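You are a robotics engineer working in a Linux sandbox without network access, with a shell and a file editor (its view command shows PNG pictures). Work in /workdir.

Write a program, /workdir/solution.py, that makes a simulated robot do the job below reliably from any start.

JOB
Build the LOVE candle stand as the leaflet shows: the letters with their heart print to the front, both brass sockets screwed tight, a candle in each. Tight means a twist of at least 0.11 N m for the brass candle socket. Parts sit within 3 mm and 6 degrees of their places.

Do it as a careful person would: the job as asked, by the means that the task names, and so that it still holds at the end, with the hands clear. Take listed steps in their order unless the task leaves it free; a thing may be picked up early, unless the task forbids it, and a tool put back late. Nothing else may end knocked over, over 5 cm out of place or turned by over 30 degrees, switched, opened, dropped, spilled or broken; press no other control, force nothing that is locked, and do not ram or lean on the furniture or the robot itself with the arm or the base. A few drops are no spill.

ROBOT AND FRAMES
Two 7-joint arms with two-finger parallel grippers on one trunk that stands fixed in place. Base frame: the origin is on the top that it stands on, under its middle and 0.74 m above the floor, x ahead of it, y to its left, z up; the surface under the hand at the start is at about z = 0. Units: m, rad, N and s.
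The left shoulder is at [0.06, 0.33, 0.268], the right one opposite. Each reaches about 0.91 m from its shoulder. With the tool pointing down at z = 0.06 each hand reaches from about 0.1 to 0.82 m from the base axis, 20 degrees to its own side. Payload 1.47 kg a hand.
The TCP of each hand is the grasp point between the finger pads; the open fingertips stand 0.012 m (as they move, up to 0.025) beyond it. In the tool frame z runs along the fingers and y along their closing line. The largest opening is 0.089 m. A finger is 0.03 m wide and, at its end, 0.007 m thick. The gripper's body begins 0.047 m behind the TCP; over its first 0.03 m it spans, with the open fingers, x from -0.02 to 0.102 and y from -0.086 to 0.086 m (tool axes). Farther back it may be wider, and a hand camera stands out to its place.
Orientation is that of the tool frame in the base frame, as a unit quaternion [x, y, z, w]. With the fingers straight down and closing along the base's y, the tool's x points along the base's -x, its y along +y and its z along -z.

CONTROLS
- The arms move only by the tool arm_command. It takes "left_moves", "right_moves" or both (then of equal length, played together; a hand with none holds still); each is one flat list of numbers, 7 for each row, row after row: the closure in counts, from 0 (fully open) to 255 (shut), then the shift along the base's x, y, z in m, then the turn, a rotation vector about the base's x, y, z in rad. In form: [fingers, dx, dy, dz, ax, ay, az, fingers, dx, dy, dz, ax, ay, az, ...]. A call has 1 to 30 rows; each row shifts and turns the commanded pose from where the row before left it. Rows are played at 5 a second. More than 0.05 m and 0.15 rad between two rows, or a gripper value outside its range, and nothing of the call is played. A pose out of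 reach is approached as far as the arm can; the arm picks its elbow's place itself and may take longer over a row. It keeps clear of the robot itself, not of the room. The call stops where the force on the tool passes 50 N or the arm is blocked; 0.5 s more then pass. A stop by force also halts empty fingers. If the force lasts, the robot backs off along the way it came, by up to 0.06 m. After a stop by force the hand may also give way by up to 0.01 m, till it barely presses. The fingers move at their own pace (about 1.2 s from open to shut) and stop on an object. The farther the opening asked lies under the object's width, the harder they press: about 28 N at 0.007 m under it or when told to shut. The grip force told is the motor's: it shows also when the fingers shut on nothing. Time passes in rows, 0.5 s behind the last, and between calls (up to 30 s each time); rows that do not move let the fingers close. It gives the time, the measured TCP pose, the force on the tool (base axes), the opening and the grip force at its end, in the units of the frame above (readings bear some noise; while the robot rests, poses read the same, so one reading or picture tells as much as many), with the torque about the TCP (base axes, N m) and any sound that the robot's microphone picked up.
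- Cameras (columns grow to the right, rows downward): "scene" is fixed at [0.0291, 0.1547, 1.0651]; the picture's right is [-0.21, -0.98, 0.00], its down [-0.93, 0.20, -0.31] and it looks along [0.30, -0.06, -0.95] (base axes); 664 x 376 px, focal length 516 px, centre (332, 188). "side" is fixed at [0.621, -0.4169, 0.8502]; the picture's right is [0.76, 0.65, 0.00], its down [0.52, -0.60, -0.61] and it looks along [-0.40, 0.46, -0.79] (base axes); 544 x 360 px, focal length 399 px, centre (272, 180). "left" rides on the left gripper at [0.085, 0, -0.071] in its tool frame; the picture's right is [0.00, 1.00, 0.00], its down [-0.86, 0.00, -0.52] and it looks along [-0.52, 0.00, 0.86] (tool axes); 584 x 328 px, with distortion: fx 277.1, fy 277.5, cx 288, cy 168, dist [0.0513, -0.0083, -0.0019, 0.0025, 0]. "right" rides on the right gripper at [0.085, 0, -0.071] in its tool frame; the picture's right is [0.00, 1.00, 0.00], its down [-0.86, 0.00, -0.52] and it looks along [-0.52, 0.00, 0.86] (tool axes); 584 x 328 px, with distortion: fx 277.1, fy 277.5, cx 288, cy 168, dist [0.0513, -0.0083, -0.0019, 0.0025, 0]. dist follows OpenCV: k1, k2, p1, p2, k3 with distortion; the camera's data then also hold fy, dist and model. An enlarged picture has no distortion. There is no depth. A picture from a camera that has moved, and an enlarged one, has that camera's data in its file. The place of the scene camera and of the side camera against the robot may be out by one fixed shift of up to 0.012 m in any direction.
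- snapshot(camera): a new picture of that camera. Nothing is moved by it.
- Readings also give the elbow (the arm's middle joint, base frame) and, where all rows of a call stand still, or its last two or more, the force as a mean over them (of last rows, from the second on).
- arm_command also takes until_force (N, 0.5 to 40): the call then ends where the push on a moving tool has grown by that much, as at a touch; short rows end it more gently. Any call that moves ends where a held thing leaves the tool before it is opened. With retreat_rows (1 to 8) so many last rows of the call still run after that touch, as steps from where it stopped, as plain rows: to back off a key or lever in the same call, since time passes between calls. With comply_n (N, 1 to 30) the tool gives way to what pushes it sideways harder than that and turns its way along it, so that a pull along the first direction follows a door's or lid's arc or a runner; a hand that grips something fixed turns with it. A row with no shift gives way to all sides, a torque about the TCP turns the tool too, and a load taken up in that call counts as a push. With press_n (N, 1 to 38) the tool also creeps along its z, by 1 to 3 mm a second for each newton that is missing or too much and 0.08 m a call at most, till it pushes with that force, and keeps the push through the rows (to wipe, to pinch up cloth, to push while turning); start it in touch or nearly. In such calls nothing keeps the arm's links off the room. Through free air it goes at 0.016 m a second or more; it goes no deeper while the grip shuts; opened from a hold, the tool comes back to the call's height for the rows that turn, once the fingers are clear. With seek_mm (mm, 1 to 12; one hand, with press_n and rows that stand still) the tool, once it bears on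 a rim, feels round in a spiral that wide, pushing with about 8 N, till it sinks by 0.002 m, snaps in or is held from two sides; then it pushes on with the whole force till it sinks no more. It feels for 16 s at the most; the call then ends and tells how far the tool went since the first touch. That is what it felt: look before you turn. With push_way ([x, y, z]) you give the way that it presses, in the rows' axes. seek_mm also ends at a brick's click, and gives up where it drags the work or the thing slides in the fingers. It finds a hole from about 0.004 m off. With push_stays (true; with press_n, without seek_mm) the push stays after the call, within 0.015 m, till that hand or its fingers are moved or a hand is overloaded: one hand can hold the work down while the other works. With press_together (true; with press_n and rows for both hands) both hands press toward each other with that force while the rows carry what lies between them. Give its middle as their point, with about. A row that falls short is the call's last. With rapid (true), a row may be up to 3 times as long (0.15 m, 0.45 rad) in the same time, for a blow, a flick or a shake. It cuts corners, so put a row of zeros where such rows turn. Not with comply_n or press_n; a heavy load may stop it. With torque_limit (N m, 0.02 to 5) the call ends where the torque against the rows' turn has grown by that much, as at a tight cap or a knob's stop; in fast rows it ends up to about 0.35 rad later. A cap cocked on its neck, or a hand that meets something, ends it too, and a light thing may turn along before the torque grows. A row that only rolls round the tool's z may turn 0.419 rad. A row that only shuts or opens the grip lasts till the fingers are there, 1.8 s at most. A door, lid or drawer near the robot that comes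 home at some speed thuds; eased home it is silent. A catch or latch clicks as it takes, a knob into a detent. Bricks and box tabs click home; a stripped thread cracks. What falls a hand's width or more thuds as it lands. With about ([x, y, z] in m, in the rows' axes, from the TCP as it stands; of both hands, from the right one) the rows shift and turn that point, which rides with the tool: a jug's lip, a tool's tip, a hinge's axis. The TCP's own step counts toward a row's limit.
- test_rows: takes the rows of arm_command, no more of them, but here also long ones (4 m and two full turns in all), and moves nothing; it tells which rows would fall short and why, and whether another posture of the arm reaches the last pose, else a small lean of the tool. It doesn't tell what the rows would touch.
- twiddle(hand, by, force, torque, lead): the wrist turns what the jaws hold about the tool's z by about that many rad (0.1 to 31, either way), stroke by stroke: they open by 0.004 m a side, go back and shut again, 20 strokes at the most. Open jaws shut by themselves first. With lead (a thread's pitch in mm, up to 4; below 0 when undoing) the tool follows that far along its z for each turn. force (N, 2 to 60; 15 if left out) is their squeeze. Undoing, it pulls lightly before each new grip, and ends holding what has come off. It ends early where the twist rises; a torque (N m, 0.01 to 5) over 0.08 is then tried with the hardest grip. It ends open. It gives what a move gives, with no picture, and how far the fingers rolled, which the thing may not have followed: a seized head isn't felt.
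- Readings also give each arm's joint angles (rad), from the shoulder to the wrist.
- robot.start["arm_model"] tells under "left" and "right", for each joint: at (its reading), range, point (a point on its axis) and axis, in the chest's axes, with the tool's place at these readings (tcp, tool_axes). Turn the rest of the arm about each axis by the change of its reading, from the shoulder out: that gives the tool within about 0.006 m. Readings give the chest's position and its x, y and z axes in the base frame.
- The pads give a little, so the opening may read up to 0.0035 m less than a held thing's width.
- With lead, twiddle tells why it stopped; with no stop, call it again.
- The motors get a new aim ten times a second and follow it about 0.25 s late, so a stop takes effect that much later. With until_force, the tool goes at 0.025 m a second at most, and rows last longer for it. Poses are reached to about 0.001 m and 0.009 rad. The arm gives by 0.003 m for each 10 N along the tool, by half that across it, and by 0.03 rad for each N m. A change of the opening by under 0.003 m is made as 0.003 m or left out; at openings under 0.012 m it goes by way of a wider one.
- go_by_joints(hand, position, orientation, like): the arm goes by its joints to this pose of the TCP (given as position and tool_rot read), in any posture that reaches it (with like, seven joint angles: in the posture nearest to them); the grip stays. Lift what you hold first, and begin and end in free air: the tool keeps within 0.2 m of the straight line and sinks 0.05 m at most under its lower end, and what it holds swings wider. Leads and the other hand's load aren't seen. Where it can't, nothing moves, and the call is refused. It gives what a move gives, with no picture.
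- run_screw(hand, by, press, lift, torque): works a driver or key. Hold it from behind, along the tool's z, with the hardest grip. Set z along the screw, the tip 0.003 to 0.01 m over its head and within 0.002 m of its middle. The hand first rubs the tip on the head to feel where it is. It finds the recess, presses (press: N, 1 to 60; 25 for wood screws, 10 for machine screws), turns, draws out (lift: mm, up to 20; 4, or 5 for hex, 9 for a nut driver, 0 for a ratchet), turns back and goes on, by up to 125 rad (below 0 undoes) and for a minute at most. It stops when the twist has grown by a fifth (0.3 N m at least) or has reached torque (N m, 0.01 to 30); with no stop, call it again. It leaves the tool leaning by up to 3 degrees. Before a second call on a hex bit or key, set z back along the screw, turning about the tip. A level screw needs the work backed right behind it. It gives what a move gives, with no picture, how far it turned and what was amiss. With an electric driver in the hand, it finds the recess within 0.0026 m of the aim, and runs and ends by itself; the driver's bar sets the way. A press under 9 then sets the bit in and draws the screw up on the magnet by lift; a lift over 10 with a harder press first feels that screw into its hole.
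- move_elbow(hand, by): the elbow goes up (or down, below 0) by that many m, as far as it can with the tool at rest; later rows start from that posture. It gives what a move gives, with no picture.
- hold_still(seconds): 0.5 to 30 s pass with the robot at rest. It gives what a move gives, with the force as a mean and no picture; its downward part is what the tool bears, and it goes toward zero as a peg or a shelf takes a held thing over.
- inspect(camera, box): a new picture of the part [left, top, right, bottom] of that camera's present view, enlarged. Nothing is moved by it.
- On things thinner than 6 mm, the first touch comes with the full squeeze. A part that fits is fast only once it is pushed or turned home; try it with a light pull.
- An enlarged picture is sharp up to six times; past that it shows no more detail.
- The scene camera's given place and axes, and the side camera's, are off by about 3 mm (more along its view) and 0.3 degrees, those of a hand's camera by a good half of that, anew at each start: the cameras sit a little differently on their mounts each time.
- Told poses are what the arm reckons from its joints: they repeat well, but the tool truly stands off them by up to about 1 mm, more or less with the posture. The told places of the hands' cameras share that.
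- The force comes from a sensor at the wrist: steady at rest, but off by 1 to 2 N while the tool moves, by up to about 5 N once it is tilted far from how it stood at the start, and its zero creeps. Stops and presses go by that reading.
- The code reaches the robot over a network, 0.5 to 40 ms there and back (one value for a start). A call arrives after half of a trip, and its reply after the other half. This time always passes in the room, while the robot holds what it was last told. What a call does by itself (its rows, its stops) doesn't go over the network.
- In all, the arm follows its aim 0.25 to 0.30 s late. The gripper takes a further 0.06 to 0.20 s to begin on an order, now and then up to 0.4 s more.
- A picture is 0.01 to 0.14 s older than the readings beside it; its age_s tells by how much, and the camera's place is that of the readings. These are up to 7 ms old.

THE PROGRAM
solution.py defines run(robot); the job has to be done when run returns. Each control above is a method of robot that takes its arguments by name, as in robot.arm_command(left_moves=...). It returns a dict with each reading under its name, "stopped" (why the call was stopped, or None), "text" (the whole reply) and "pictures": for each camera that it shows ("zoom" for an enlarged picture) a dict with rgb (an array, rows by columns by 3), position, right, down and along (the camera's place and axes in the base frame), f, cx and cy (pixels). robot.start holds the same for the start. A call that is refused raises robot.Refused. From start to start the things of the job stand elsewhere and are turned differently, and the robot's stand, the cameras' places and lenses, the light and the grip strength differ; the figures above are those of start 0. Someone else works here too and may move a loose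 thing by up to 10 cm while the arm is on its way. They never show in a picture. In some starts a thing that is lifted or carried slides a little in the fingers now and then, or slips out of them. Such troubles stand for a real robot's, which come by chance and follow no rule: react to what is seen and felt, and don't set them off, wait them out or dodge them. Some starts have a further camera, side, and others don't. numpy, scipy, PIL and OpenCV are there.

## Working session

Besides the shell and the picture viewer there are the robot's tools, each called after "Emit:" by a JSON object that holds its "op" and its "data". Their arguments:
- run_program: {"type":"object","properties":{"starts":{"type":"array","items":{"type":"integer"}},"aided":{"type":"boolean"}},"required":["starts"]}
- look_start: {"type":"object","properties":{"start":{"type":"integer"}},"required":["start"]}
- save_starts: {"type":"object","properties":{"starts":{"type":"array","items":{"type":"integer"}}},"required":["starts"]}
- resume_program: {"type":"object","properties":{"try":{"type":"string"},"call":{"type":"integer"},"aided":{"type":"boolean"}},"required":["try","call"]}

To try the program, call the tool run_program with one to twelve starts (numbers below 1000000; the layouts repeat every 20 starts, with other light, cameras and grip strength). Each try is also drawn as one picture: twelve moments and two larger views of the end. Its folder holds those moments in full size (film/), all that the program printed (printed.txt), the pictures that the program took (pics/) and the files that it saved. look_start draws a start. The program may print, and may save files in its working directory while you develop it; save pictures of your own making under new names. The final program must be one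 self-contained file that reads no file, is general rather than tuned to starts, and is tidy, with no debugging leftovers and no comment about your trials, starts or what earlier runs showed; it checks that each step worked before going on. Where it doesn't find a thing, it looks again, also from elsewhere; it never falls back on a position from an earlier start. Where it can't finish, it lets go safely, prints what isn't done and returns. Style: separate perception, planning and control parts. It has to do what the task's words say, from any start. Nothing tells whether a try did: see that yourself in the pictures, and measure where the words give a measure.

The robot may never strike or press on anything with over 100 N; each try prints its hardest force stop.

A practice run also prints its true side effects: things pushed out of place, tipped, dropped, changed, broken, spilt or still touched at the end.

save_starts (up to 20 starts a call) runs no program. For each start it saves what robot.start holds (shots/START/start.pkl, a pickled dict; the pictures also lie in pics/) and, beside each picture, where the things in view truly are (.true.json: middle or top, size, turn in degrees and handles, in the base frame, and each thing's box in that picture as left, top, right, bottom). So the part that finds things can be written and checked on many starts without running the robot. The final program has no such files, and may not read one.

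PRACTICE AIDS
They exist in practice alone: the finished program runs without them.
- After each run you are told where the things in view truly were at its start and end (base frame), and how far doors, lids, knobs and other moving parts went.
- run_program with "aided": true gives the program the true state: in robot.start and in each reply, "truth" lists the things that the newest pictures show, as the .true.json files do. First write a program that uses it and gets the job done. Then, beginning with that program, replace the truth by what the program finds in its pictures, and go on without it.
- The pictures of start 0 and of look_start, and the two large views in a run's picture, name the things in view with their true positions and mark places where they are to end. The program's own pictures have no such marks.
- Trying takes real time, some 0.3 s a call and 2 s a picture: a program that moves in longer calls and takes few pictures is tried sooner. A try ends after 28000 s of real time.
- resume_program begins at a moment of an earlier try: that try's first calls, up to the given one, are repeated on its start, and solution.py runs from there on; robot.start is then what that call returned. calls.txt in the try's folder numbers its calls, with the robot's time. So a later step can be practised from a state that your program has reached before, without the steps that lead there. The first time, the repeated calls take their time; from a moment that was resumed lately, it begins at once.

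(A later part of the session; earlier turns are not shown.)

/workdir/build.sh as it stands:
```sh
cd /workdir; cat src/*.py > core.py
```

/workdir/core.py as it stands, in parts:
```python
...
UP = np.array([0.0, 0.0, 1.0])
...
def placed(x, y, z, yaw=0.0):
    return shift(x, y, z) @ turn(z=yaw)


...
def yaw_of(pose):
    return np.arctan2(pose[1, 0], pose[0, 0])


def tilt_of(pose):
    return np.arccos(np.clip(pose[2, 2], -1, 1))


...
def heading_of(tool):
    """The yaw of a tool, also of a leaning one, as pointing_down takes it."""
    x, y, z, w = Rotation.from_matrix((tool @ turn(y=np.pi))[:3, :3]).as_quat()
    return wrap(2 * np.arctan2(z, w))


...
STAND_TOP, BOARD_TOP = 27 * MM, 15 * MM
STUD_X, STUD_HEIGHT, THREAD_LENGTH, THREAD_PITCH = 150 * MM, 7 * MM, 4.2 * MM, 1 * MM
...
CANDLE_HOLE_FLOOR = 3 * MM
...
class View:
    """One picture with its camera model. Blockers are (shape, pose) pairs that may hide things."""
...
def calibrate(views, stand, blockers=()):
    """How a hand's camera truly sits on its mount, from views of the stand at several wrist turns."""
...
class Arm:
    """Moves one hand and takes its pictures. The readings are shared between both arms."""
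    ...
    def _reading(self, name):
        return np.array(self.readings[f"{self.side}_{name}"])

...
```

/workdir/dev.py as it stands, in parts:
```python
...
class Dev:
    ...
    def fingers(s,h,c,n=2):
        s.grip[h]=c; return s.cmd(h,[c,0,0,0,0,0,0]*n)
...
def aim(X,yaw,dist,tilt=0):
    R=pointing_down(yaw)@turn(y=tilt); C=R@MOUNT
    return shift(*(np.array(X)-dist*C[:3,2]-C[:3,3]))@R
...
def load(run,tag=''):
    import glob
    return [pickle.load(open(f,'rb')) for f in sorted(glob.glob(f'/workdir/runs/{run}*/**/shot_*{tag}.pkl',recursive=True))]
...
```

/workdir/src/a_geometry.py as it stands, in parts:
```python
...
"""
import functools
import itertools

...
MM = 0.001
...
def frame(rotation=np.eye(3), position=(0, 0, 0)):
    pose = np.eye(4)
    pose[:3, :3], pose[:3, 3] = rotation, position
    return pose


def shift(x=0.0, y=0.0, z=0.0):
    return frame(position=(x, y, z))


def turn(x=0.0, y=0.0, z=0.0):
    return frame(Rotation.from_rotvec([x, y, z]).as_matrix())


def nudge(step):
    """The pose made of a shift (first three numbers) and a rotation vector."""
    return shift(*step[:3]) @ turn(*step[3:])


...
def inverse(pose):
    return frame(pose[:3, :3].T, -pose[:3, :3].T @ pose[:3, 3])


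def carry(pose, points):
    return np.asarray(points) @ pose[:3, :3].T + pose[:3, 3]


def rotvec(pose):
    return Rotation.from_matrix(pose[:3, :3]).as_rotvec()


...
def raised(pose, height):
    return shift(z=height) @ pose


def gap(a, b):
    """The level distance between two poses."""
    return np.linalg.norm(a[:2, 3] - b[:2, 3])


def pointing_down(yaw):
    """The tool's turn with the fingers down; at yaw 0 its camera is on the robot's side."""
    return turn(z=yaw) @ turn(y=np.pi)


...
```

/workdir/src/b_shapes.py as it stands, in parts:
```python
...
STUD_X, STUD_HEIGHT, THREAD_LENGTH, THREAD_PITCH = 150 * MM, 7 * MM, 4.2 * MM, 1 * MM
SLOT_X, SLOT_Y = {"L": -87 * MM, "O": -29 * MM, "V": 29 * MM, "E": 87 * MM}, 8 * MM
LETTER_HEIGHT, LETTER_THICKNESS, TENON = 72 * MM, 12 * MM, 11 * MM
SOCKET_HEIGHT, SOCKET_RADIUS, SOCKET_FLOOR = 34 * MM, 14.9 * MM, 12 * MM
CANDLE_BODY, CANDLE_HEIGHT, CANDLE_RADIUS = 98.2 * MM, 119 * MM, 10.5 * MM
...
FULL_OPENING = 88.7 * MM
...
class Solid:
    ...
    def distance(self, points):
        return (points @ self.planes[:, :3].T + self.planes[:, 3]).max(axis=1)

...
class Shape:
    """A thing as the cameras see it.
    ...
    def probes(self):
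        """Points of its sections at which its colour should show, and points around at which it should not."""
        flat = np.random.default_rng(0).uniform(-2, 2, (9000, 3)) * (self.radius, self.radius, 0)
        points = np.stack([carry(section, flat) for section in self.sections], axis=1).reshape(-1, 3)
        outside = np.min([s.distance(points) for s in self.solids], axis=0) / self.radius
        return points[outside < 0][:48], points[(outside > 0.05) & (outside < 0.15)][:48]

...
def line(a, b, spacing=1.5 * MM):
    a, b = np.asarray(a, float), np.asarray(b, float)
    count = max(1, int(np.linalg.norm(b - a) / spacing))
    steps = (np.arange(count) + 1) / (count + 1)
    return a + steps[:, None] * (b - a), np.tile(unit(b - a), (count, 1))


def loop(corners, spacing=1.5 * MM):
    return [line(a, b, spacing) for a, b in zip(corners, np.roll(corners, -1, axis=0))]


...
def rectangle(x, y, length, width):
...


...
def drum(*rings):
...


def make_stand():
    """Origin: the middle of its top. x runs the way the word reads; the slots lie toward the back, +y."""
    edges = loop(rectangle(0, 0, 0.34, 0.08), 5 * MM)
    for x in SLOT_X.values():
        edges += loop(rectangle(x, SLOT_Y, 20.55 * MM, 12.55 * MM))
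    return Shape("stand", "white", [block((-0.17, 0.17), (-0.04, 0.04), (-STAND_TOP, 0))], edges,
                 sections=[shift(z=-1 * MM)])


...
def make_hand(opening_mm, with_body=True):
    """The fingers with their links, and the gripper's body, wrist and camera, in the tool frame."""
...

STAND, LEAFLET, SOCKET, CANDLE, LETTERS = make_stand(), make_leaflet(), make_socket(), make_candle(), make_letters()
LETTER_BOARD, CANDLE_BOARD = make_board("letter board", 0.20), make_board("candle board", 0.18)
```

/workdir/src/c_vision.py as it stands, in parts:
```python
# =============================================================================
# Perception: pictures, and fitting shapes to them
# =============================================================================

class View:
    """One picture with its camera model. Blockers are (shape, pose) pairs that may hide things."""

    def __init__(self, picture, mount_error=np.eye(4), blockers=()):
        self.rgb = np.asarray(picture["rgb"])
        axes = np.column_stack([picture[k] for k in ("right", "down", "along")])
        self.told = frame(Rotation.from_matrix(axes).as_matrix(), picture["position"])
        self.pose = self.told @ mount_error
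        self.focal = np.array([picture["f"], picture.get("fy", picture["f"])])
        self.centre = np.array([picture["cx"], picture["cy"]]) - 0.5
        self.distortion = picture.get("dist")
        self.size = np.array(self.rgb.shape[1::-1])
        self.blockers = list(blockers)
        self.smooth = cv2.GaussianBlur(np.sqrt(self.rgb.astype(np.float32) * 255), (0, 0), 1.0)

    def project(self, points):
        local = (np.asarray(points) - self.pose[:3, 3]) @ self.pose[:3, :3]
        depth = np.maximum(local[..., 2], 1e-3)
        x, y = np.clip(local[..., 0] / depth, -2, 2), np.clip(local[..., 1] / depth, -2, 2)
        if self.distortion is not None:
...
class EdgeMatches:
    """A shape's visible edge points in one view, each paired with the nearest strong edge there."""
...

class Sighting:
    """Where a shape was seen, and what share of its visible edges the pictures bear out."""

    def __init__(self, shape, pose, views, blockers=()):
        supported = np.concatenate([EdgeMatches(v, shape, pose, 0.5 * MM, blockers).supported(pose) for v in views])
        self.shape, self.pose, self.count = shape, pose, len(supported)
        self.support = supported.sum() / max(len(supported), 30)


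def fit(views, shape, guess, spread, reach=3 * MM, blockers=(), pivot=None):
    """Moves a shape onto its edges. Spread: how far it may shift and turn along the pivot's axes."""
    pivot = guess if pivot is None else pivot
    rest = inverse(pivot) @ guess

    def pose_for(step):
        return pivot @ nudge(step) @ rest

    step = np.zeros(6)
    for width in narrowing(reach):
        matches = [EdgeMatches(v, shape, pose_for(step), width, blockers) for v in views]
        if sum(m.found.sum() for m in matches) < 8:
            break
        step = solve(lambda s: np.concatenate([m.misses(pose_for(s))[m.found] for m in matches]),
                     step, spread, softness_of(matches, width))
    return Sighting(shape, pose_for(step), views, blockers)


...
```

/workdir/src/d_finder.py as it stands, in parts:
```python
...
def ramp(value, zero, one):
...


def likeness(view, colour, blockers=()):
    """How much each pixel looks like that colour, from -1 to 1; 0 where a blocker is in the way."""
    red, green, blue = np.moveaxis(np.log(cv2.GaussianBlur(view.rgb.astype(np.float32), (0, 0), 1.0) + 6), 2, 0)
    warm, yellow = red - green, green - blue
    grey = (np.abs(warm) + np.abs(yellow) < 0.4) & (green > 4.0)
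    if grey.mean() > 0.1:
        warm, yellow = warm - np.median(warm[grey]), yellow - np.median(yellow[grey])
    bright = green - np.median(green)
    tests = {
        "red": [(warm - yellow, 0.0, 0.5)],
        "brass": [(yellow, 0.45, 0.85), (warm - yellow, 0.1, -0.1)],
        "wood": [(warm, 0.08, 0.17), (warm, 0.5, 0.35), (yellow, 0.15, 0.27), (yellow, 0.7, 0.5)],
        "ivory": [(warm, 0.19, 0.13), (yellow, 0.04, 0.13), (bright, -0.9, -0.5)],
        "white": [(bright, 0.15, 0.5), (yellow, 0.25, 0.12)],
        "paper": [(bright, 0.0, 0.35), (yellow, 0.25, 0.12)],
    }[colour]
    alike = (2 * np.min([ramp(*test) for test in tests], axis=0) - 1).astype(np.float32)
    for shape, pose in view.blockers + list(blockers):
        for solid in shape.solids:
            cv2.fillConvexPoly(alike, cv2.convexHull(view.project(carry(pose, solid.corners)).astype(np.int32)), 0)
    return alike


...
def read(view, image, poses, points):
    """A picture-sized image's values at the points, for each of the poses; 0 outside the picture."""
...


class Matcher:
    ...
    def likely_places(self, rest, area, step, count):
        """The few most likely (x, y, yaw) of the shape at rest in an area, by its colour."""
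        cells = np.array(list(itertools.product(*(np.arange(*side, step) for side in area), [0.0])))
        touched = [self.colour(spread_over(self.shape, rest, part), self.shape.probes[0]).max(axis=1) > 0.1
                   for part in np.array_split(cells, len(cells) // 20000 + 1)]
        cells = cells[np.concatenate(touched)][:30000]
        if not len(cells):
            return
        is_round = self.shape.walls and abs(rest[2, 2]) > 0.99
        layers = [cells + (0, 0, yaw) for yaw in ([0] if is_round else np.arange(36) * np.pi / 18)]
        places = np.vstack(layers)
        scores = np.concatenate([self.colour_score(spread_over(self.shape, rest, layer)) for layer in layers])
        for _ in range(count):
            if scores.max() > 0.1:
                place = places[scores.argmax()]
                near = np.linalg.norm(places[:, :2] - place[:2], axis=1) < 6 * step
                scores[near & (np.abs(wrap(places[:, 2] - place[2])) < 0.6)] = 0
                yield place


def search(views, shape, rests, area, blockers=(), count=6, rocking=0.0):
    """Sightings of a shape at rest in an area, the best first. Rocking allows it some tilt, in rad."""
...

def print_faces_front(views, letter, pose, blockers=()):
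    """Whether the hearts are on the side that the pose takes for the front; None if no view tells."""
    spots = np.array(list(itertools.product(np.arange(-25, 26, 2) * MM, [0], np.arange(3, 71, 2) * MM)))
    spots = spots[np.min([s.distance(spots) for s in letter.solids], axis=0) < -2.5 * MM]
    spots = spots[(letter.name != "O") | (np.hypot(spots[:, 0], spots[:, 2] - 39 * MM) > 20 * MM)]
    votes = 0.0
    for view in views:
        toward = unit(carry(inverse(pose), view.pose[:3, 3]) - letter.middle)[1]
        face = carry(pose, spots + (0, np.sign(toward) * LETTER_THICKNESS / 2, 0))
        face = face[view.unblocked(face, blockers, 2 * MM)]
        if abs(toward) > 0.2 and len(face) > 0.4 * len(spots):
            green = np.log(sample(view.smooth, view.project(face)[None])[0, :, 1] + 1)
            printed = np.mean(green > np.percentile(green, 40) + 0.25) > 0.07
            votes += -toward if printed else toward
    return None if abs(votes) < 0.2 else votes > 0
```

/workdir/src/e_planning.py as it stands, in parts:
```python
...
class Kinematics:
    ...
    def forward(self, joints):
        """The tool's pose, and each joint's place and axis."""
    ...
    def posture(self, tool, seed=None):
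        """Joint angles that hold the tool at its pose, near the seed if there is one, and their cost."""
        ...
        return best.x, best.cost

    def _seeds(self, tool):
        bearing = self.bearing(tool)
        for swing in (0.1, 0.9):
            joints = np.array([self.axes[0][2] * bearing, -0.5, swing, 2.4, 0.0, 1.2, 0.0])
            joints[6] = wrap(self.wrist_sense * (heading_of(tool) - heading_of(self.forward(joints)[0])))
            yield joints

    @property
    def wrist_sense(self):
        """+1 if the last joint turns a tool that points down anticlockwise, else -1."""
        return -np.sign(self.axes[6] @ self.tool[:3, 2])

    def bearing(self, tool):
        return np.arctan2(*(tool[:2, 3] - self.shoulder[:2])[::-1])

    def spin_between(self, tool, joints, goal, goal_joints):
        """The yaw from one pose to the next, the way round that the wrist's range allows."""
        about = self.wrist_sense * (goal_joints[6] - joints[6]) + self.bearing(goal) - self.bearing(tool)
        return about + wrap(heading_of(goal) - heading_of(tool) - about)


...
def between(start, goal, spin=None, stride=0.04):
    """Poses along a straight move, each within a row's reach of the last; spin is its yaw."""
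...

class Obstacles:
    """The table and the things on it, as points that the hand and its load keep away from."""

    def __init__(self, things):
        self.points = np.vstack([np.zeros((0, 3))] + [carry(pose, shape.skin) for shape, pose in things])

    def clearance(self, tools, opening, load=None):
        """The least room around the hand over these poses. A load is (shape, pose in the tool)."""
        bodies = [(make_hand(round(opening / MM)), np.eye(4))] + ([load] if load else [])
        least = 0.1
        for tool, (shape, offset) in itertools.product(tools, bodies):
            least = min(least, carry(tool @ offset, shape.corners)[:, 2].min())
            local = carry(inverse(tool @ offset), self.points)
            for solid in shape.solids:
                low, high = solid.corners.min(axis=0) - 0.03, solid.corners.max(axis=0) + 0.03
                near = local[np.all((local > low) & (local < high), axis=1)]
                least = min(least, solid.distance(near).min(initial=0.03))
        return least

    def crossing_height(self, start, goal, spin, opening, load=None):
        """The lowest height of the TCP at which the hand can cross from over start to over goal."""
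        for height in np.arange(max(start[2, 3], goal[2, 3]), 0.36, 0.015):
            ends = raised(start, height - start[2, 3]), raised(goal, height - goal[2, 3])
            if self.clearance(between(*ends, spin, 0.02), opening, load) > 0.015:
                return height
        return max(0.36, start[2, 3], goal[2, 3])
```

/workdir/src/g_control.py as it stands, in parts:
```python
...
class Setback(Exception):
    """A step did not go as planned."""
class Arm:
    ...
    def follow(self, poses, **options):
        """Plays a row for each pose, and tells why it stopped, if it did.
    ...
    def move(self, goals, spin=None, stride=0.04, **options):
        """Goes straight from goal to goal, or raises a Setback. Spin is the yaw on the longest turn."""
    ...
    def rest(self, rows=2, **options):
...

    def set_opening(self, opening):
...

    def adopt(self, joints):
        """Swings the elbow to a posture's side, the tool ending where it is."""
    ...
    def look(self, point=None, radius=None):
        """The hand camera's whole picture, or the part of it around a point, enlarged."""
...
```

```bash
cd /workdir && python - <<'E'
s=open('src/b_shapes.py').read()
s=s.replace('''    edges = loop(rectangle(0, 0, 0.34, 0.08), 5 * MM)
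''','''    a, b, c, d = rectangle(0, 0, 0.34, 0.08)
    edges = [line(a, b, 5 * MM), line(b, c), line(c, d, 5 * MM), line(d, a)]
''')
s=s.replace('''
STAND, LEAFLET, SOCKET''','''
COLUMN = Shape("column", "grey", [drum((0.055, 0), (0.055, 0.32))], grain=15 * MM)
STAND, LEAFLET, SOCKET''')
s+='''BOARDS = (LETTER_BOARD, CANDLE_BOARD)

Seat = collections.namedtuple("Seat", "name shape pose entry")
SEATS = (
    [Seat(f"socket by the {end}", SOCKET, shift(x), STUD_HEIGHT) for end, x in (("L", -STUD_X), ("E", STUD_X))]
    + [Seat(f"letter {name}", LETTERS[name], shift(SLOT_X[name], SLOT_Y), TENON) for name in "LOVE"]
    + [Seat(f"candle by the {end}", CANDLE, shift(x, 0, SOCKET_FLOOR), SOCKET_HEIGHT - SOCKET_FLOOR)
       for end, x in (("L", -STUD_X), ("E", STUD_X))]
)
"""Where the parts go on the stand, in the leaflet's order; entry is the height at which each starts to go in."""


'''
open('src/b_shapes.py','w').write(s)
s=open('src/a_geometry.py').read()
s=s.replace('import functools\n','import collections\nimport functools\n')
open('src/a_geometry.py','w').write(s)
s=open('src/d_finder.py').read()
s=s.replace('''        is_round = self.shape.walls and abs(rest[2, 2]) > 0.99
        layers = [cells + (0, 0, yaw) for yaw in ([0] if is_round else np.arange(36) * np.pi / 18)]
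''','''        turns = 1 if self.shape.walls and abs(rest[2, 2]) > 0.99 else 9 if self.shape in BOARDS else 36
        layers = [cells + (0, 0, yaw) for yaw in np.arange(turns) * np.pi / 18]
''')
s=s.replace('''def print_faces_front(''','''def overlap(a, b):
    """Whether two things, each with a shape and a pose, take up the same room."""
    if np.linalg.norm(carry(a.pose, a.shape.middle) - carry(b.pose, b.shape.middle)) > a.shape.radius + b.shape.radius:
        return False
    inside = [np.min([s.distance(carry(inverse(q.pose) @ p.pose, p.shape.probes[0])) for s in q.shape.solids], axis=0)
              for p, q in ((a, b), (b, a))]
    return max(np.mean(depth < 0) for depth in inside) > 0.25


def identify(views, shapes, rests_of, area, known, least, rocking=0.0):
    """Finds as many of the listed shapes as it can, the clearest first and no two in one place."""
    wanted, found = list(shapes), []
    sightings = [seen for shape in dict.fromkeys(wanted)
                 for seen in search(views, shape, rests_of(shape), area, known, rocking=rocking)]
    while sightings:
        best = max(sightings, key=lambda s: s.support)
        if best.support < least:
            break
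        if not any(overlap(best, thing) for thing in known):
            found.append(best)
            wanted.remove(best.shape)
        sightings = [Sighting(s.shape, s.pose, views, list(known) + found)
                     for s in sightings if s.shape in wanted and not overlap(s, best)]
    return found


def print_faces_front(''')
s=s.replace('''    for shape, pose in view.blockers + list(blockers):
        for solid in shape.solids:
            cv2.fillConvexPoly(alike, cv2.convexHull(view.project(carry(pose, solid.corners)).astype(np.int32)), 0)
''','''    for shape, pose in view.blockers + [thing for thing in blockers if thing.shape not in BOARDS + (STAND,)]:
        for solid in shape.solids:
            cv2.fillConvexPoly(alike, cv2.convexHull(view.project(carry(pose, solid.corners)).astype(np.int32)), 0)
''')
s+='''

# =============================================================================
# Perception: what is known of the table
# =============================================================================

class Scene:
    """The things seen so far. Parts on the stand are kept by their seats, and go where the stand goes."""

    def __init__(self):
        self.stand, self.fixtures, self.loose, self.filled = None, [], [], []

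    def seat_pose(self, seat):
        return self.stand.pose @ seat.pose

    def things(self, without=()):
        mounted = [Thing(seat.shape, self.seat_pose(seat)) for seat in self.filled]
        everything = [self.stand] * (self.stand is not None) + self.fixtures + self.loose + mounted
        return [thing for thing in everything if not any(thing is other for other in without)]

    def boards(self):
        return [thing for thing in self.fixtures if thing.shape in BOARDS]
'''
open('src/d_finder.py','w').write(s)
s=open('src/c_vision.py').read()
old=s[s.index('class Sighting'):s.index('def fit(')]
new='''class Thing:
    """A shape at a pose."""

    def __init__(self, shape, pose):
        self.shape, self.pose = shape, pose

    def __iter__(self):
        return iter((self.shape, self.pose))

    @property
    def middle(self):
        return carry(self.pose, self.shape.middle)

    @property
    def top(self):
        return carry(self.pose, self.shape.corners)[:, 2].max()


class Sighting(Thing):
    """A thing as it was seen, with the share of its visible edges that the pictures bear out."""

    def __init__(self, shape, pose, views, blockers=()):
        super().__init__(shape, pose)
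        supported = np.concatenate([EdgeMatches(v, shape, pose, 0.5 * MM, blockers).supported(pose) for v in views])
        self.support = supported.sum() / max(len(supported), 30)


'''
open('src/c_vision.py','w').write(s.replace(old,new))
s=open('src/d_finder.py').read()
s=s.replace("np.linalg.norm(carry(a.pose, a.shape.middle) - carry(b.pose, b.shape.middle))","np.linalg.norm(a.middle - b.middle)")
open('src/d_finder.py','w').write(s)

s=open('src/e_planning.py').read()
a=s.index('class Obstacles')
s=s[:a]+'''class Obstacles:
    """The table, the robot's own columns and the things on the table, as points to keep away from."""

    def __init__(self, things, columns):
        things = list(things) + [(COLUMN, shift(*place[:2])) for place in columns]
        self.points = np.vstack([carry(pose, shape.skin) for shape, pose in things])

    def clearance(self, tools, opening, load=None, floor=0.0):
        """The least room, up to 3 cm, around the hand and its load over these poses.

        A load is a thing posed in the tool frame. Whatever lies under the floor height is left out.
        """
        bodies = [Thing(make_hand(round(opening / MM)), np.eye(4))] + ([load] if load else [])
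        points, least = self.points[self.points[:, 2] >= floor], 0.03
        for tool, (shape, offset) in itertools.product(tools, bodies):
            if not floor:
                least = min(least, carry(tool @ offset, shape.corners)[:, 2].min())
            local = carry(inverse(tool @ offset), points)
            local = local[np.linalg.norm(local - shape.middle, axis=1) < shape.radius + 0.03]
            for solid in shape.solids:
                low, high = solid.corners.min(axis=0) - 0.03, solid.corners.max(axis=0) + 0.03
                least = solid.distance(local[np.all((local > low) & (local < high), axis=1)]).min(initial=least)
        return least

    def crossing_height(self, start, goal, spin, opening, load, lowest):
        """The lowest height of the TCP at which the hand can cross from over start to over goal."""
        lowest = max(start[2, 3], goal[2, 3], lowest)
        for height in np.arange(lowest, 0.34, 0.015):
            ends = raised(start, height - start[2, 3]), raised(goal, height - goal[2, 3])
            if self.clearance(between(*ends, spin, 0.02), opening, load) > 0.014:
                return height
        return max(0.34, lowest)


def viewpoints(kinematics, mount, obstacles, point, distance, swings):
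    """Tool poses that aim the hand's camera at a point from several sides, as far as they can be taken."""
    for swing in swings:
        tool = pointing_down(kinematics.bearing(shift(*point)) + np.pi + swing)
        camera = tool @ mount
        tool = shift(*(point - distance * camera[:3, 2] - camera[:3, 3])) @ tool
        if obstacles.clearance([tool], FULL_OPENING) > 0.025 and kinematics.posture(tool)[1] < 1.0:
            yield tool


# =============================================================================
# Planning: how to take a part, and how to turn it
# =============================================================================

Grasp = collections.namedtuple("Grasp", "tool width cost")
Transfer = collections.namedtuple("Transfer", "cost grasp source target")
JAW_ROOM = 20 * MM


def grasps_of(shape):
    """Ways to hold an upright part: the tool's pose in the part's frame, and the width between the pads."""
    if shape is SOCKET:
        return [Grasp(shift(z=32 * MM) @ pointing_down(0), 2 * SOCKET_RADIUS, 0.0)]
    if shape is CANDLE:
        return [Grasp(shift(z=85 * MM) @ pointing_down(0), 2 * CANDLE_RADIUS, 0.0)]
    middle = -8 * MM if shape.name == "L" else 0.0
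    return [Grasp(shift(middle, 0, 40 * MM + 0.01 * pitch) @ pointing_down(yaw) @ turn(y=pitch), LETTER_THICKNESS, pitch)
            for pitch in (0.0, 0.25, 0.5) for yaw in (np.pi, 0.0)]


def alike(shape, pose):
    """The poses that are the same to a part: a round one may be turned about its axis."""
    return [pose @ turn(z=yaw) for yaw in np.arange(24 if shape.walls else 1) * np.pi / 12]


def hand_cost(kinematics, obstacles, tool, opening):
    """How awkward it is to come down to this pose with the jaws open; infinite if it cannot be done."""
    way = [raised(tool, height) for height in (0.0, 0.02, 0.045, 0.07)]
    if obstacles.clearance(way, opening) < 1 * MM:
        return np.inf
    joints, cost = kinematics.posture(tool)
    tight = ramp(obstacles.clearance(way, opening, floor=0.04), 0.02, 0.0)
    return cost + 0.02 * joints[6] ** 2 + tight if cost < 4.0 else np.inf


def handiest(kinematics, obstacles, poses, grasp):
    """Of the part's poses, the one at which this grasp is least awkward, after its cost."""
    costs = [hand_cost(kinematics, obstacles, pose @ grasp.tool, grasp.width + JAW_ROOM) for pose in poses]
    return min(costs), poses[int(np.argmin(costs))]


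def plan_transfer(kinematics, obstacles, part, targets, grasps):
    """The best way for one arm to take a part and bring it to one of the target poses."""
    best = Transfer(np.inf, None, None, None)
    for grasp in grasps:
        if grasp.cost < best.cost:
            taking, source = handiest(kinematics, obstacles, alike(*part), grasp)
            if grasp.cost + taking < best.cost:
                leaving, target = handiest(kinematics, obstacles, targets, grasp)
                best = min(best, Transfer(grasp.cost + taking + leaving, grasp, source, target), key=lambda t: t.cost)
    return best


def screwing_arc(kinematics, obstacles, position, opening):
    """The heading at which a clockwise stroke about a position starts, and how far it may turn."""
    step = np.pi / 12
    headings = kinematics.bearing(shift(*position)) + np.pi + np.arange(9, -10, -1) * step
    clear = [obstacles.clearance([shift(*position) @ pointing_down(h)], opening, floor=0.04) > 8 * MM for h in headings]
    for steps in range(14, 1, -1):
        starts = [k for k in range(len(headings) - steps) if all(clear[k:k + steps + 1])]
        if starts:
            return headings[starts[len(starts) // 2]], steps * step
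    return None


'''
open('src/e_planning.py','w').write(s)
s=open('src/g_control.py').read()
s=s.replace('''    @property
    def load_pose(self):
        return self.tool @ self.load[1]
''','''    @property
    def held(self):
        """The load as a thing in the base frame."""
        return Thing(self.load.shape, self.tool @ self.load.pose)
''')
open('src/g_control.py','w').write(s)
E
cat > src/h_skills.py <<'E'
# =============================================================================
# Control: travelling, taking, putting in and screwing
# =============================================================================

TIGHT = 0.17
SLIDING = (3 * MM, 3 * MM, 0, 0, 0, 0.03)


class Hand(Arm):
    """An arm that works on the things of a scene."""

    def __init__(self, robot, readings, side, scene):
        super().__init__(robot, readings, side)
        self.scene = scene
        self.columns = [(0, 0)] + [self.kinematics.shoulder[:2] * (1, k) for k in (1, -1)]

    def obstacles(self, without=()):
        return Obstacles(self.scene.things(without), self.columns)

    def travel(self, goal):
        """Up, across and down to the goal. An empty hand crosses high, a loaded one as low as it can."""
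        joints = self.kinematics.posture(goal)[0]
        spin = self.kinematics.spin_between(self.aim, self.joints, goal, joints)
        lowest = 0.21 if self.load is None and gap(self.aim, goal) > 0.08 else 0.0
        height = self.obstacles().crossing_height(self.aim, goal, spin, self.opening, self.load, lowest)
        over_start, over_goal = (raised(pose, height - pose[2, 3]) for pose in (self.aim, goal))
        self.move([over_start, over_goal], spin)
        joints = self.kinematics.posture(over_goal, joints)[0]
        elbow_off = np.linalg.norm(self.kinematics.forward(joints)[1][3] - self.elbow)
        if self.load is None and height > 0.2 and elbow_off > 0.06:
            self.adopt(joints)
        if height > goal[2, 3] + 1 * MM:
            self.move([goal], stride=0.025)

    def feel_down(self, goal, force, stride=4 * MM):
        """Goes to the goal slowly, and tells whether something stopped it."""
        return self.follow(between(self.aim, goal, stride=stride), until_force=force) is not None

    def align(self, offset_of, tolerance=0.35 * MM):
        """Corrects the hand's level place and its turn till a thing's (pose, goal) agree."""
        for _ in range(4):
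            pose, goal = offset_of()
            if gap(pose, goal) < tolerance and np.linalg.norm(rotvec(goal @ inverse(pose))) < 0.012:
                break
            correction = raised(goal, pose[2, 3] - goal[2, 3]) @ inverse(pose)
            wanted = correction @ self.tool
            self.aim = self.tool @ nudge(0.5 * np.r_[(lag := inverse(self.tool) @ self.aim)[:3, 3], rotvec(lag)])
            self.move([wanted])

    def refit(self, thing, views, spread, reach, least):
        """Updates a thing's pose from new views, if they show it about where it was."""
        blockers = self.scene.things([thing]) + ([self.held] if self.load else [])
        seen = fit(views, thing.shape, thing.pose, spread, reach, blockers, shift(*thing.pose[:3, 3]))
        if seen.support < least:
            raise Setback(f"the {thing.shape.name} is not where it was")
        thing.pose = seen.pose

    def refit_load(self, view, spread):
        """Updates how the part sits in the fingers."""
        seen = fit([view], self.load.shape, self.held.pose, spread, 2 * MM, self.scene.things(), self.tool)
        if seen.support < 0.4:
            raise Setback(f"the {seen.shape.name} has shifted in the fingers")
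        self.load.pose = inverse(self.tool) @ seen.pose

    def grip(self, width):
        self.set_opening(0.0)
        if abs(self.opening - width) > 4 * MM:
            self.set_opening(width + JAW_ROOM)
            raise Setback("the fingers missed the part")

    def take(self, part, grasp):
        """Looks at the part from above it, comes down around it and grips it."""
        self.set_opening(grasp.width + JAW_ROOM)
        at_part = part.pose @ grasp.tool
        self.travel(raised(at_part, part.top + 0.04 - at_part[2, 3]))
        spread = np.multiply(SLIDING, (1, 1, 0, 0, 0, 0 if part.shape.walls else 1))
        above = self.look(part.middle, 1.3 * part.shape.radius)
        self.refit(part, [above], spread, 3 * MM, 0.5)
        at_part = part.pose @ grasp.tool
        self.move([raised(at_part, self.aim[2, 3] - at_part[2, 3])])
        if self.feel_down(at_part, 5):
            raise Setback("the fingers met something on the way down")
        self.refit(part, [above, self.look(part.middle, part.shape.radius)], spread / 4, 2 * MM, 0.5)
        self.align(lambda: (self.tool, part.pose @ grasp.tool))
        self.grip(grasp.width)
        self.scene.loose.remove(part)
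        self.load = Thing(part.shape, inverse(self.tool) @ part.pose)
        self.refit_load(self.look(part.middle, part.shape.radius), (0.3 * MM, 1 * MM, 0.2 * MM, 0.02, 0.003, 0.02))
        self.move([raised(self.aim, 0.025)], stride=6 * MM)

    def carry_to(self, seat, turned):
        """Brings the load over its seat, and lines it up there by looking at both."""
        def goal():
            return self.scene.seat_pose(seat) @ turned

        def tool_at(height):
            return raised(goal(), height) @ inverse(self.load.pose)

        height = next((h for h in np.arange(seat.entry + 0.035, 0.15, 0.01) if self.obstacles().clearance(
            [tool_at(h)], self.opening, self.load) > 0.02), 0.15)
        self.travel(tool_at(height))
        view = self.look()
        self.refit(self.scene.stand, [view], SLIDING, 3 * MM, 0.6)
        self.refit_load(self.look(self.held.middle, self.load.shape.radius), (0.5 * MM, 0.5 * MM, 1 * MM, 0.01, 0.01, 0.01))
        self.move([tool_at(height)])
        if self.feel_down(tool_at(seat.entry + 4 * MM), 5):
            raise Setback("the part met something above its seat")
        view = self.look(goal()[:3, 3], 0.055)
        self.refit(self.scene.stand, [view], np.divide(SLIDING, 5), 1.5 * MM, 0.5)
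        self.refit_load(view, (0.2 * MM, 0.3 * MM, 0.3 * MM, 0.005, 0.003, 0.005))
        self.align(lambda: (self.held.pose, goal()))
        return goal()

    def put_in(self, seat, goal):
        """Lowers the load into its seat; a socket only as far as its thread."""
        bottom = THREAD_LENGTH if seat.shape is SOCKET else 0.0
        for dx, dy in ((0, 0), (1, 0), (-1, 0), (0, 1), (0, -1), (2, 0), (-2, 0)):
            aside = shift(*self.tool[:3, :3] @ (dx * MM, 0.7 * dy * MM, 0))
            self.align(lambda: (self.held.pose, aside @ goal))
            self.feel_down(raised(self.aim, goal[2, 3] + bottom - 3 * MM - self.held.pose[2, 3]), 5, 1.5 * MM)
            height = self.held.pose[2, 3] - goal[2, 3]
            if height < bottom + 1.3 * MM:
                return
            self.move([raised(self.tool, seat.entry + 3 * MM - height)], stride=5 * MM)
        raise Setback(f"the {seat.name} does not go in")

    def let_go(self):
        part, self.load = self.held, None
        self.set_opening(self.opening + 0.8 * JAW_ROOM)
        self.move([raised(self.aim, max(0.02, part.top + 0.04 - self.aim[2, 3]))], stride=0.01)

    def roll(self, angle, axis, sink=0.0, **options):
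        """Turns the hand about an upright axis through a pose, sinking meanwhile."""
        count = int(abs(angle) / 0.27) + 1
        about = shift(*axis[:3, 3])
        return self.follow([raised(about @ turn(z=t * angle) @ inverse(about) @ self.aim, -t * sink)
                            for t in np.arange(1, count + 1) / count], **options)
E
grep -n "roll\|0.419" /dev/null; sed -n 1,200p runs/006_start0/printed.txt | cut -c1-220 | tail -32
```

```text
    | left hand out of reach, approached as far as the arm can: row 12 (row 12: joint 2, 7 at its end (1 is at the shoulder); short by 0.018 m and 0.105 rad)
hover t 46.2 [0.3549, -0.0298, 0.0671] [0.149, 0.989, -0.002, 0.001] F [0.4, 0.1, -0.5] T [-0.02, 0.06, 0.0] w 0.03 27.3 j7 -2.063 None
[ 0.3549 -0.0298  0.026 ]
STOP stopped in row 7 (right hand): the force on the tool changed by as much as was asked; the commanded pose now lies on the row's line, as far along as the tool got
touch t 48.1 [0.3547, -0.0298, 0.0631] [0.149, 0.989, 0.0, 0.001] F [-0.8, -0.7, -0.5] T [0.07, -0.07, 0.01] w 0.03 28.1 j7 -2.07 stopped in row 7 (right hand): the force on the tool changed by as much as was asked; the 
    | stopped in row 7 (right hand): the force on the tool changed by as much as was asked; the commanded pose now lies on the row's line, as far along as the tool got
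turn t 51.5 [0.355, -0.0298, 0.0627] [0.989, -0.145, 0.001, 0.0] F [0.6, -1.7, -3.0] T [-0.01, 0.0, -0.02] w 0.03 27.8 j7 1.014 None
   seen [-0.4014 -0.4181  3.8672] yaw -0.00 tilt 0.22 0.9794520547945206
turn t 61.6 [0.3548, -0.0297, 0.0637] [0.989, -0.145, 0.0, 0.001] F [0.0, 0.7, -0.7] T [-0.04, -0.02, -0.03] w 0.03 28.0 j7 1.028 None
   seen [-0.1354  0.3424  3.0915] yaw -0.00 tilt 0.20 0.9657534246575342
turn t 71.6 [0.3551, -0.03, 0.0638] [0.989, -0.146, 0.0, -0.002] F [0.3, 0.2, -0.2] T [-0.06, 0.04, 0.0] w 0.03 27.7 j7 1.026 None
   seen [-0.1299  0.0974  2.921 ] yaw -0.00 tilt 0.18 0.9452054794520548
turn t 81.9 [0.3543, -0.0299, 0.0635] [0.989, -0.146, 0.001, 0.0] F [0.2, 0.4, -0.5] T [-0.06, 0.02, 0.0] w 0.03 28.2 j7 1.028 None
   seen [-0.0287  0.5654  2.4413] yaw -0.00 tilt 0.18 0.9657534246575342
turn t 91.1 [0.3552, -0.0299, 0.0626] [0.989, -0.148, -0.001, -0.001] F [0.7, -2.1, -0.3] T [0.0, 0.03, 0.0] w 0.03 27.9 j7 1.016 None
   seen [-0.7134  0.1484  2.0006] yaw -0.00 tilt 0.20 0.9657534246575342
turn t 100.4 [0.3547, -0.0299, 0.0634] [0.989, -0.145, 0.001, 0.0] F [0.3, -1.7, -0.1] T [-0.04, 0.01, 0.03] w 0.03 27.8 j7 1.014 None
   seen [-0.5389 -0.4383  1.5929] yaw -0.00 tilt 0.16 0.952054794520548
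turn t 110.8 [0.3552, -0.0296, 0.0635] [0.989, -0.145, 0.0, 0.001] F [0.0, 0.9, -0.4] T [-0.09, 0.04, 0.03] w 0.03 27.8 j7 1.026 None
   seen [0.2126 0.3614 0.8344] yaw -0.00 tilt 0.14 0.9517241379310345
STOP stopped in row 13 (right hand): the torque grew by the amount asked; the commanded pose is now the measured one
turn t 119.4 [0.3545, -0.03, 0.0628] [0.999, -0.044, 0.0, -0.002] F [-0.1, -0.7, 0.0] T [0.0, -0.01, -0.12] w 0.03 27.9 j7 0.82 stopped in row 13 (right hand): the torque grew by the amount asked; the commanded pose is n
    | stopped in row 13 (right hand): the torque grew by the amount asked; the commanded pose is now the measured one
more t 120.8 [0.3545, -0.03, 0.0628] [0.999, -0.051, 0.0, -0.002] F [0.1, -0.4, 0.1] T [0.04, -0.02, 0.13] w 0.03 27.7 j7 0.836 None
more t 122.2 [0.3545, -0.0301, 0.0628] [0.998, -0.068, 0.0, -0.004] F [0.2, -0.5, -0.1] T [0.07, -0.01, 0.12] w 0.03 28.1 j7 0.869 None
more t 123.6 [0.3542, -0.0302, 0.0629] [0.997, -0.081, 0.001, -0.004] F [0.2, -0.6, -0.2] T [0.1, 0.0, 0.12] w 0.03 28.7 j7 0.894 None
more t 125.0 [0.3541, -0.0301, 0.063] [0.995, -0.096, 0.001, -0.003] F [0.3, -0.5, -0.1] T [0.08, 0.04, 0.15] w 0.03 27.3 j7 0.929 None
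more t 126.3 [0.3541, -0.0301, 0.063] [0.994, -0.111, 0.001, -0.003] F [0.3, -0.3, 0.0] T [0.05, 0.02, 0.18] w 0.03 28.0 j7 0.958 None
more t 127.7 [0.3541, -0.0301, 0.063] [0.992, -0.126, 0.001, -0.003] F [0.4, -0.3, -0.2] T [0.04, 0.02, 0.18] w 0.03 27.7 j7 0.988 None
more t 129.1 [0.354, -0.0302, 0.0629] [0.99, -0.143, 0.002, -0.003] F [0.5, -0.3, -0.1] T [0.03, 0.04, 0.19] w 0.03 27.6 j7 1.021 None
more t 130.5 [0.354, -0.0302, 0.0629] [0.988, -0.156, 0.003, -0.004] F [0.8, -0.3, 0.3] T [0.03, 0.08, 0.2] w 0.03 28.2 j7 1.051 None
[326.5845 117.7083  26.    ] yaw -79.55 tilt 0.00
```

```bash
cd /workdir && python - <<'E'
s=open('src/g_control.py').read()
s=s.replace('''    @property
    def opening(self):''','''    @property
    def elbow(self):
        return self._reading("elbow")

    @property
    def opening(self):''')
open('src/g_control.py','w').write(s)
s=open('src/e_planning.py').read()
s=s.replace('for steps in range(14, 1, -1):','for steps in range(15, 3, -1):')
open('src/e_planning.py','w').write(s)
E
cat >> src/h_skills.py <<'E'

    def steady_twist(self):
        readings = []
        for _ in range(3):
            self.rest(1)
            readings.append(self.twist)
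        return np.mean(readings)

    def regrip(self, heading):
        """Opens, turns back to the heading, centres the hand on the socket and grips again."""
        socket, self.load = self.held, None
        self.set_opening(2 * SOCKET_RADIUS + 12 * MM)
        self.roll((heading - heading_of(self.aim)) % (2 * np.pi), socket.pose)
        view = self.look(socket.middle, 0.05)
        socket.pose = shift(*socket.pose[:3, 3])
        self.refit(socket, [view], (2 * MM, 2 * MM, 1 * MM, 0, 0, 0), 2 * MM, 0.5)
        self.align(lambda: (self.tool, shift(*socket.pose[:3, 3]) @ pointing_down(heading)))
        self.grip(2 * SOCKET_RADIUS)
        self.load = Thing(SOCKET, inverse(self.tool) @ socket.pose)

    def screw(self, heading, arc):
        """Turns the socket that stands on its thread, stroke by stroke, till it is tight."""
        stroke = arc - 0.3
        for count in range(int((THREAD_LENGTH / THREAD_PITCH + 3) * 2 * np.pi / stroke)):
            if count:
                self.regrip(heading)
            idle = self.steady_twist()
            if self.roll(-stroke, self.held.pose, THREAD_PITCH * stroke / (2 * np.pi), torque_limit=0.1):
                for _ in range(12):
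                    self.roll(-0.03, self.held.pose)
                    if self.steady_twist() - idle >= TIGHT:
                        return
        raise Setback("the socket does not get tight")


E
cat > src/j_job.py <<'E'
# =============================================================================
# The job
# =============================================================================

TABLE = ((0.10, 0.62), (-0.62, 0.64))
BEHIND = ((0.40, 0.90), (-0.50, 0.50))


def around(point, reach):
    return tuple((c - reach, c + reach) for c in point[:2])


class Job:
    def __init__(self, robot):
        readings = dict(robot.start)
        self.robot, self.scene = robot, Scene()
        self.hands = [Hand(robot, readings, side, self.scene) for side in ("left", "right")]

    @staticmethod
    def outward(hand):
        return np.sign(hand.kinematics.shoulder[1])

    def park(self, hand):
        """Takes the hand up and off to its own side of the stand."""
        y = 0.3 * self.outward(hand) if self.scene.stand is None else self.scene.stand.pose[1, 3] + 0.4 * self.outward(hand)
        goal = shift(0.42, y, 0.30) @ pointing_down(np.pi)
        if np.linalg.norm(goal[:3, 3] - hand.aim[:3, 3]) > 0.03:
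            hand.travel(goal)

    def call(self, hand):
        """Makes room for one hand to work."""
        for other in self.hands:
            if other is not hand:
                self.park(other)

    def overview(self):
        """Pictures of the whole table, two by each hand."""
        views = []
        for hand in self.hands:
            self.park(hand)
            views.append(hand.look())
        for hand in self.hands:
            hand.travel(shift(0.45, 0.1 * self.outward(hand), 0.30) @ pointing_down(np.pi + 0.5 * self.outward(hand)))
            views.append(hand.look())
            self.park(hand)
        return views

    def find_fixtures(self, views):
        scene = self.scene
        stands = identify(views, [STAND], lambda shape: [shift(z=STAND_TOP)], TABLE, [], 0.3)
        if not stands:
            raise Setback("the stand is not to be seen")
        scene.stand = stands[0]
        scene.fixtures = identify(views, BOARDS, lambda shape: [shift(z=BOARD_TOP)], TABLE, stands, 0.35)
        above = View(self.robot.snapshot(camera="scene")["pictures"]["scene"])
        scene.fixtures += identify(views + [above], [LEAFLET], lambda shape: [np.eye(4)], BEHIND, [], 0.35)

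    def calibrate_camera(self, hand):
        """Turns the hand over the stand to learn how its camera sits, and just how the stand lies."""
        self.call(hand)
        stand, views = self.scene.stand, []
        over = shift(*stand.pose[:2, 3], 0.16)
        for swing in (-1.6, -0.55, 0.55, 1.6):
            hand.travel(over @ pointing_down(hand.kinematics.bearing(over) + np.pi + swing))
            views.append(hand.look())
        rough = search(views, STAND, [shift(z=STAND_TOP)], around(stand.middle, 0.08))[:1] + [stand]
        hand.mount_error, seen = max((calibrate(views, guess.pose @ turn(z=yaw)) for guess in rough for yaw in (0, np.pi)),
                                     key=lambda result: result[1].support)
        if seen.support < 0.7:
            raise Setback("the stand does not show clearly")
        stand.pose = seen.pose

    def missing(self):
        shapes = [seat.shape for seat in SEATS if seat not in self.scene.filled]
        for part in self.scene.loose:
            shapes.remove(part.shape)
        return shapes

    def examine(self, point, reach, shapes):
        """Looks at a place from several sides for parts of these shapes."""
        hand = max(self.hands, key=lambda h: self.outward(h) * (point[1] - self.scene.stand.pose[1, 3]))
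        self.call(hand)
        hand.set_opening(FULL_OPENING)
        views = []
        for tool in viewpoints(hand.kinematics, hand.mount, hand.obstacles(), point, 0.3, (-0.7, 0.7, 0.0, 1.6, -1.6)):
            hand.travel(tool)
            views.append(hand.look(point, 1.3 * reach))
            if len(views) >= 2:
                wanted = [shape for shape in self.missing() if shape in shapes]
                rests = lambda shape: [shift(z=CANDLE_HOLE_FLOOR if shape is CANDLE else BOARD_TOP)]
                for part in identify(views, wanted, rests, around(point, reach), self.scene.things(), 0.6):
                    if part.shape.name in "OV":
                        front = print_faces_front(views, part.shape, part.pose, self.scene.things())
                        if front is None:
                            continue
                        part.pose = part.pose @ turn(z=0 if front else np.pi)
                    self.scene.loose.append(part)
                if not any(shape in shapes for shape in self.missing()):
                    return

    def find_parts(self):
        for board in self.scene.boards():
            shapes = list(LETTERS.values()) if board.shape is LETTER_BOARD else [SOCKET, CANDLE]
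            if any(shape in shapes for shape in self.missing()):
                self.examine(board.middle + 0.04 * UP, 0.11, shapes)

    def survey(self):
        self.scene.loose = []
        self.find_fixtures(self.overview())
        for hand in self.hands:
            self.calibrate_camera(hand)
        self.find_parts()

    def fill(self, seat):
        scene = self.scene
        stand_y = scene.stand.pose[1, 3]
        plans = []
        for part in (p for p in scene.loose if p.shape is seat.shape):
            hand = max(self.hands, key=lambda h: self.outward(h) * (part.pose[1, 3] - stand_y))
            obstacles = hand.obstacles([part])
            targets, arc = alike(seat.shape, scene.seat_pose(seat)), None
            if seat.shape is SOCKET:
                position = (scene.seat_pose(seat) @ grasps_of(SOCKET)[0].tool)[:3, 3]
                arc = screwing_arc(hand.kinematics, obstacles, position, 2 * SOCKET_RADIUS + JAW_ROOM)
                targets = [placed(*scene.seat_pose(seat)[:3, 3], arc[0])]
            plans.append((plan_transfer(hand.kinematics, obstacles, part, targets, grasps_of(seat.shape)), hand, part, arc))
        plan, hand, part, arc = min(plans, key=lambda p: p[0].cost)
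        self.call(hand)
        part.pose = plan.source
        turned = inverse(scene.seat_pose(seat)) @ plan.target
        hand.take(part, plan.grasp)
        hand.put_in(seat, hand.carry_to(seat, turned))
        if arc:
            hand.screw(*arc)
        hand.let_go()
        scene.filled.append(seat)

    def work(self):
        for hand in self.hands:
            hand.move([shift(min(hand.aim[0, 3], 0.40), hand.aim[1, 3], 0.32) @ pointing_down(heading_of(hand.aim))])
        self.survey()
        for seat in SEATS:
            self.fill(seat)
        for hand in self.hands:
            self.park(hand)


def run(robot):
    Job(robot).work()
E
sh build.sh
cat > trace.py <<'E'
"""dev-only tracing: wraps the core with logs and overlay pictures"""
import core, pickle, traceback, time, os
from dev import *
LOG=[]; N=[0]; VIEWS={}
def log(*a): print(*a,flush=True)
def short(T): return f'({T[0,3]*1e3:.1f} {T[1,3]*1e3:.1f} {T[2,3]*1e3:.1f} y{np.degrees(yaw_of(T)):.1f} t{np.degrees(tilt_of(T)):.1f})'
def pack(v):
    k=id(v)
    if k not in VIEWS: VIEWS[k]=(v,len(VIEWS))
    return VIEWS[k][1]
def dump():
    vs=[dict(jpg=cv2.imencode('.png',v.rgb)[1],told=v.told,pose=v.pose,focal=v.focal,centre=v.centre,dist=v.distortion,hand=[(getattr(v,'op',89),b[1]) for b in map(tuple,v.blockers)]) for v,_ in VIEWS.values()]
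    pickle.dump((vs,LOG),open('trace.pkl','wb'))
_look=core.Arm.look
def look(self,*a):
    v=_look(self,*a); v.op=round(self.opening/MM); pack(v); return v
core.Arm.look=look
DEPTH=[0]
_fit=core.fit
def fit_(views,shape,guess,spread,reach=3*MM,blockers=(),pivot=None):
    r=_fit(views,shape,guess,spread,reach,blockers,pivot)
    if not DEPTH[0]:
        P=guess if pivot is None else pivot; d=inverse(P)@r.pose@inverse(guess)@P
        LOG.append(dict(kind='fit',views=[pack(v) for v in views],shape=shape.name,guess=guess,pose=r.pose,support=r.support,spread=spread,reach=reach,pivot=pivot,blockers=[(s.name,p) for s,p in blockers]))
        log(f'   fit#{len(LOG)-1} {shape.name} s{r.support:.2f} {short(r.pose)} d',(d[:3,3]*1e3).round(1),np.degrees(rotvec(d)).round(1))
    return r
core.fit=fit_
_search=core.search
def search_(views,shape,rests,area,blockers=(),**k):
    DEPTH[0]+=1; t=time.time()
    try: r=_search(views,shape,rests,area,blockers,**k)
    finally: DEPTH[0]-=1
    LOG.append(dict(kind='search',views=[pack(v) for v in views],shape=shape.name,rests=rests,area=area,kw=k,pose=r[0].pose if r else None,all=[(x.pose,x.support) for x in r],blockers=[(s.name,p) for s,p in blockers]))
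    log(f'   search#{len(LOG)-1} {shape.name} {time.time()-t:.0f}s',*[f's{x.support:.2f}{short(x.pose)}' for x in r[:3]])
    return r
core.search=search_
_cal=core.calibrate
def cal(*a,**k):
    r=_cal(*a,**k); log(f'   cal s{r[1].support:.2f}',short(r[1].pose),(r[0][:3,3]*1e3).round(1),rotvec(r[0]).round(4)); return r
core.calibrate=cal
def wrapm(cls,name):
    f=getattr(cls,name)
    def g(self,*a,**k):
        h=self if isinstance(self,core.Arm) else self.hands[0]
        try: r=f(self,*a,**k)
        except core.Setback as e:
            if not getattr(e,'said',0): log('!! SETBACK in',name,e); e.said=1
            raise
        if isinstance(self,core.Arm):
            log(f' {name} t{h.readings["time_s"]:.0f} {h.side[0]} tool({h.tool[0,3]*1e3:.1f} {h.tool[1,3]*1e3:.1f} {h.tool[2,3]*1e3:.1f} h{np.degrees(heading_of(h.tool)):.0f}) w{h.opening*1e3:.1f} ey{h.elbow[1]:.2f} j4 {h.joints[3]:.2f}',('load'+short(h.held.pose)) if h.load else '',r if isinstance(r,(bool,float,str)) else '')
        else: log(f'== {name} t{h.readings["time_s"]:.0f}',getattr(a[0],'name','') if a else '')
        return r
    setattr(cls,name,g)
_note=core.Arm._note
def note(self,reply):
    r=_note(self,reply); self.readings['truth']=reply.get('truth')
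    for l in reply['text'].split('\n'):
        if not (l.startswith(('left_','right_','chest','time_s','truth')) or 'allow a turn' in l or 'as much as was asked' in l or 'amount asked' in l or not l.strip()): log('    |',l[:230])
    ELB[0]=max(ELB[0],self.readings['left_elbow'][1])
    return r
ELB=[0]
core.Arm._note=note
for n in ('take','carry_to','put_in','screw','let_go','feel_down','steady_twist','adopt'): wrapm(core.Hand,n)
for n in ('survey','fill'): wrapm(core.Job,n)
def run(robot):
    try: core.run(robot)
    except Exception: log(traceback.format_exc())
    dump(); log('max left elbow y',ELB[0]); 
    for _ in range(0): log('.')
E
mv trace.py tracer.py
cat > solution.py <<'E'
import sys; sys.path.insert(0,'/workdir')
import contextlib, tracer
def run(robot):
    with open('log.txt','w') as f, contextlib.redirect_stdout(f): tracer.run(robot)
    L=open('log.txt').read().split('\n')
    print('\n'.join([l[:160] for l in L if l.startswith(('!!','Not','Done'))][:12]+[l[:160] for l in L[-4:]]))
E
python -c "import tracer"
```

```text
(no output)
```

Emit:
{"op": "run_program", "data": {"starts": [40]}}

```text
start 40: the program ran to its end; ended at 305 s after 210 calls; force stops 0; side effects: love cup is still touched; picture: runs/012_start40/film.png
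truly, at the start (base frame, m): letter stand middle [0.326, 0.118, 0.017], turned -79.0 degrees; block letter l middle [0.403, 0.402, 0.045], turned -85.0 degrees; block letter o middle [0.294, 0.391, 0.045], turned -85.0 degrees; block letter v middle [0.394, 0.501, 0.045], turned -85.0 degrees; block letter e middle [0.284, 0.491, 0.045], turned -85.0 degrees; battery taper candle middle [0.43, -0.219, 0.063], turned -123.0 degrees; battery taper candle middle [0.381, -0.295, 0.063], turned -123.0 degrees; brass candle socket middle [0.35, -0.167, 0.032], turned -123.0 degrees; brass candle socket middle [0.301, -0.243, 0.032], turned -123.0 degrees; leaflet middle [0.618, 0.061, 0.133], turned -92.0 degrees; letter board middle [0.344, 0.446, 0.008], turned -85.0 degrees; candle board middle [0.364, -0.23, 0.008], turned -123.0 degrees
truly, at the end (base frame, m): letter stand middle [0.327, 0.124, 0.017], turned -80.0 degrees; block letter l middle [0.403, 0.402, 0.045], turned -85.0 degrees; block letter o middle [0.294, 0.391, 0.045], turned -85.0 degrees; block letter v middle [0.394, 0.501, 0.045], turned -85.0 degrees; block letter e middle [0.284, 0.491, 0.045], turned -85.0 degrees; battery taper candle middle [0.43, -0.219, 0.063], turned -123.0 degrees; battery taper candle middle [0.381, -0.295, 0.063], turned -123.0 degrees; brass candle socket middle [0.301, 0.272, 0.044], turned -54.0 degrees; brass candle socket middle [0.355, -0.031, 0.055], turned 97.0 degrees; candle board middle [0.364, -0.23, 0.008], turned -123.0 degrees; leaflet middle [0.618, 0.061, 0.133], turned -92.0 degrees; letter board middle [0.344, 0.446, 0.008], turned -85.0 degrees
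!! SETBACK in put_in the socket by the E does not go in
core.Setback: the socket by the E does not go in

max left elbow y 0.4382
```

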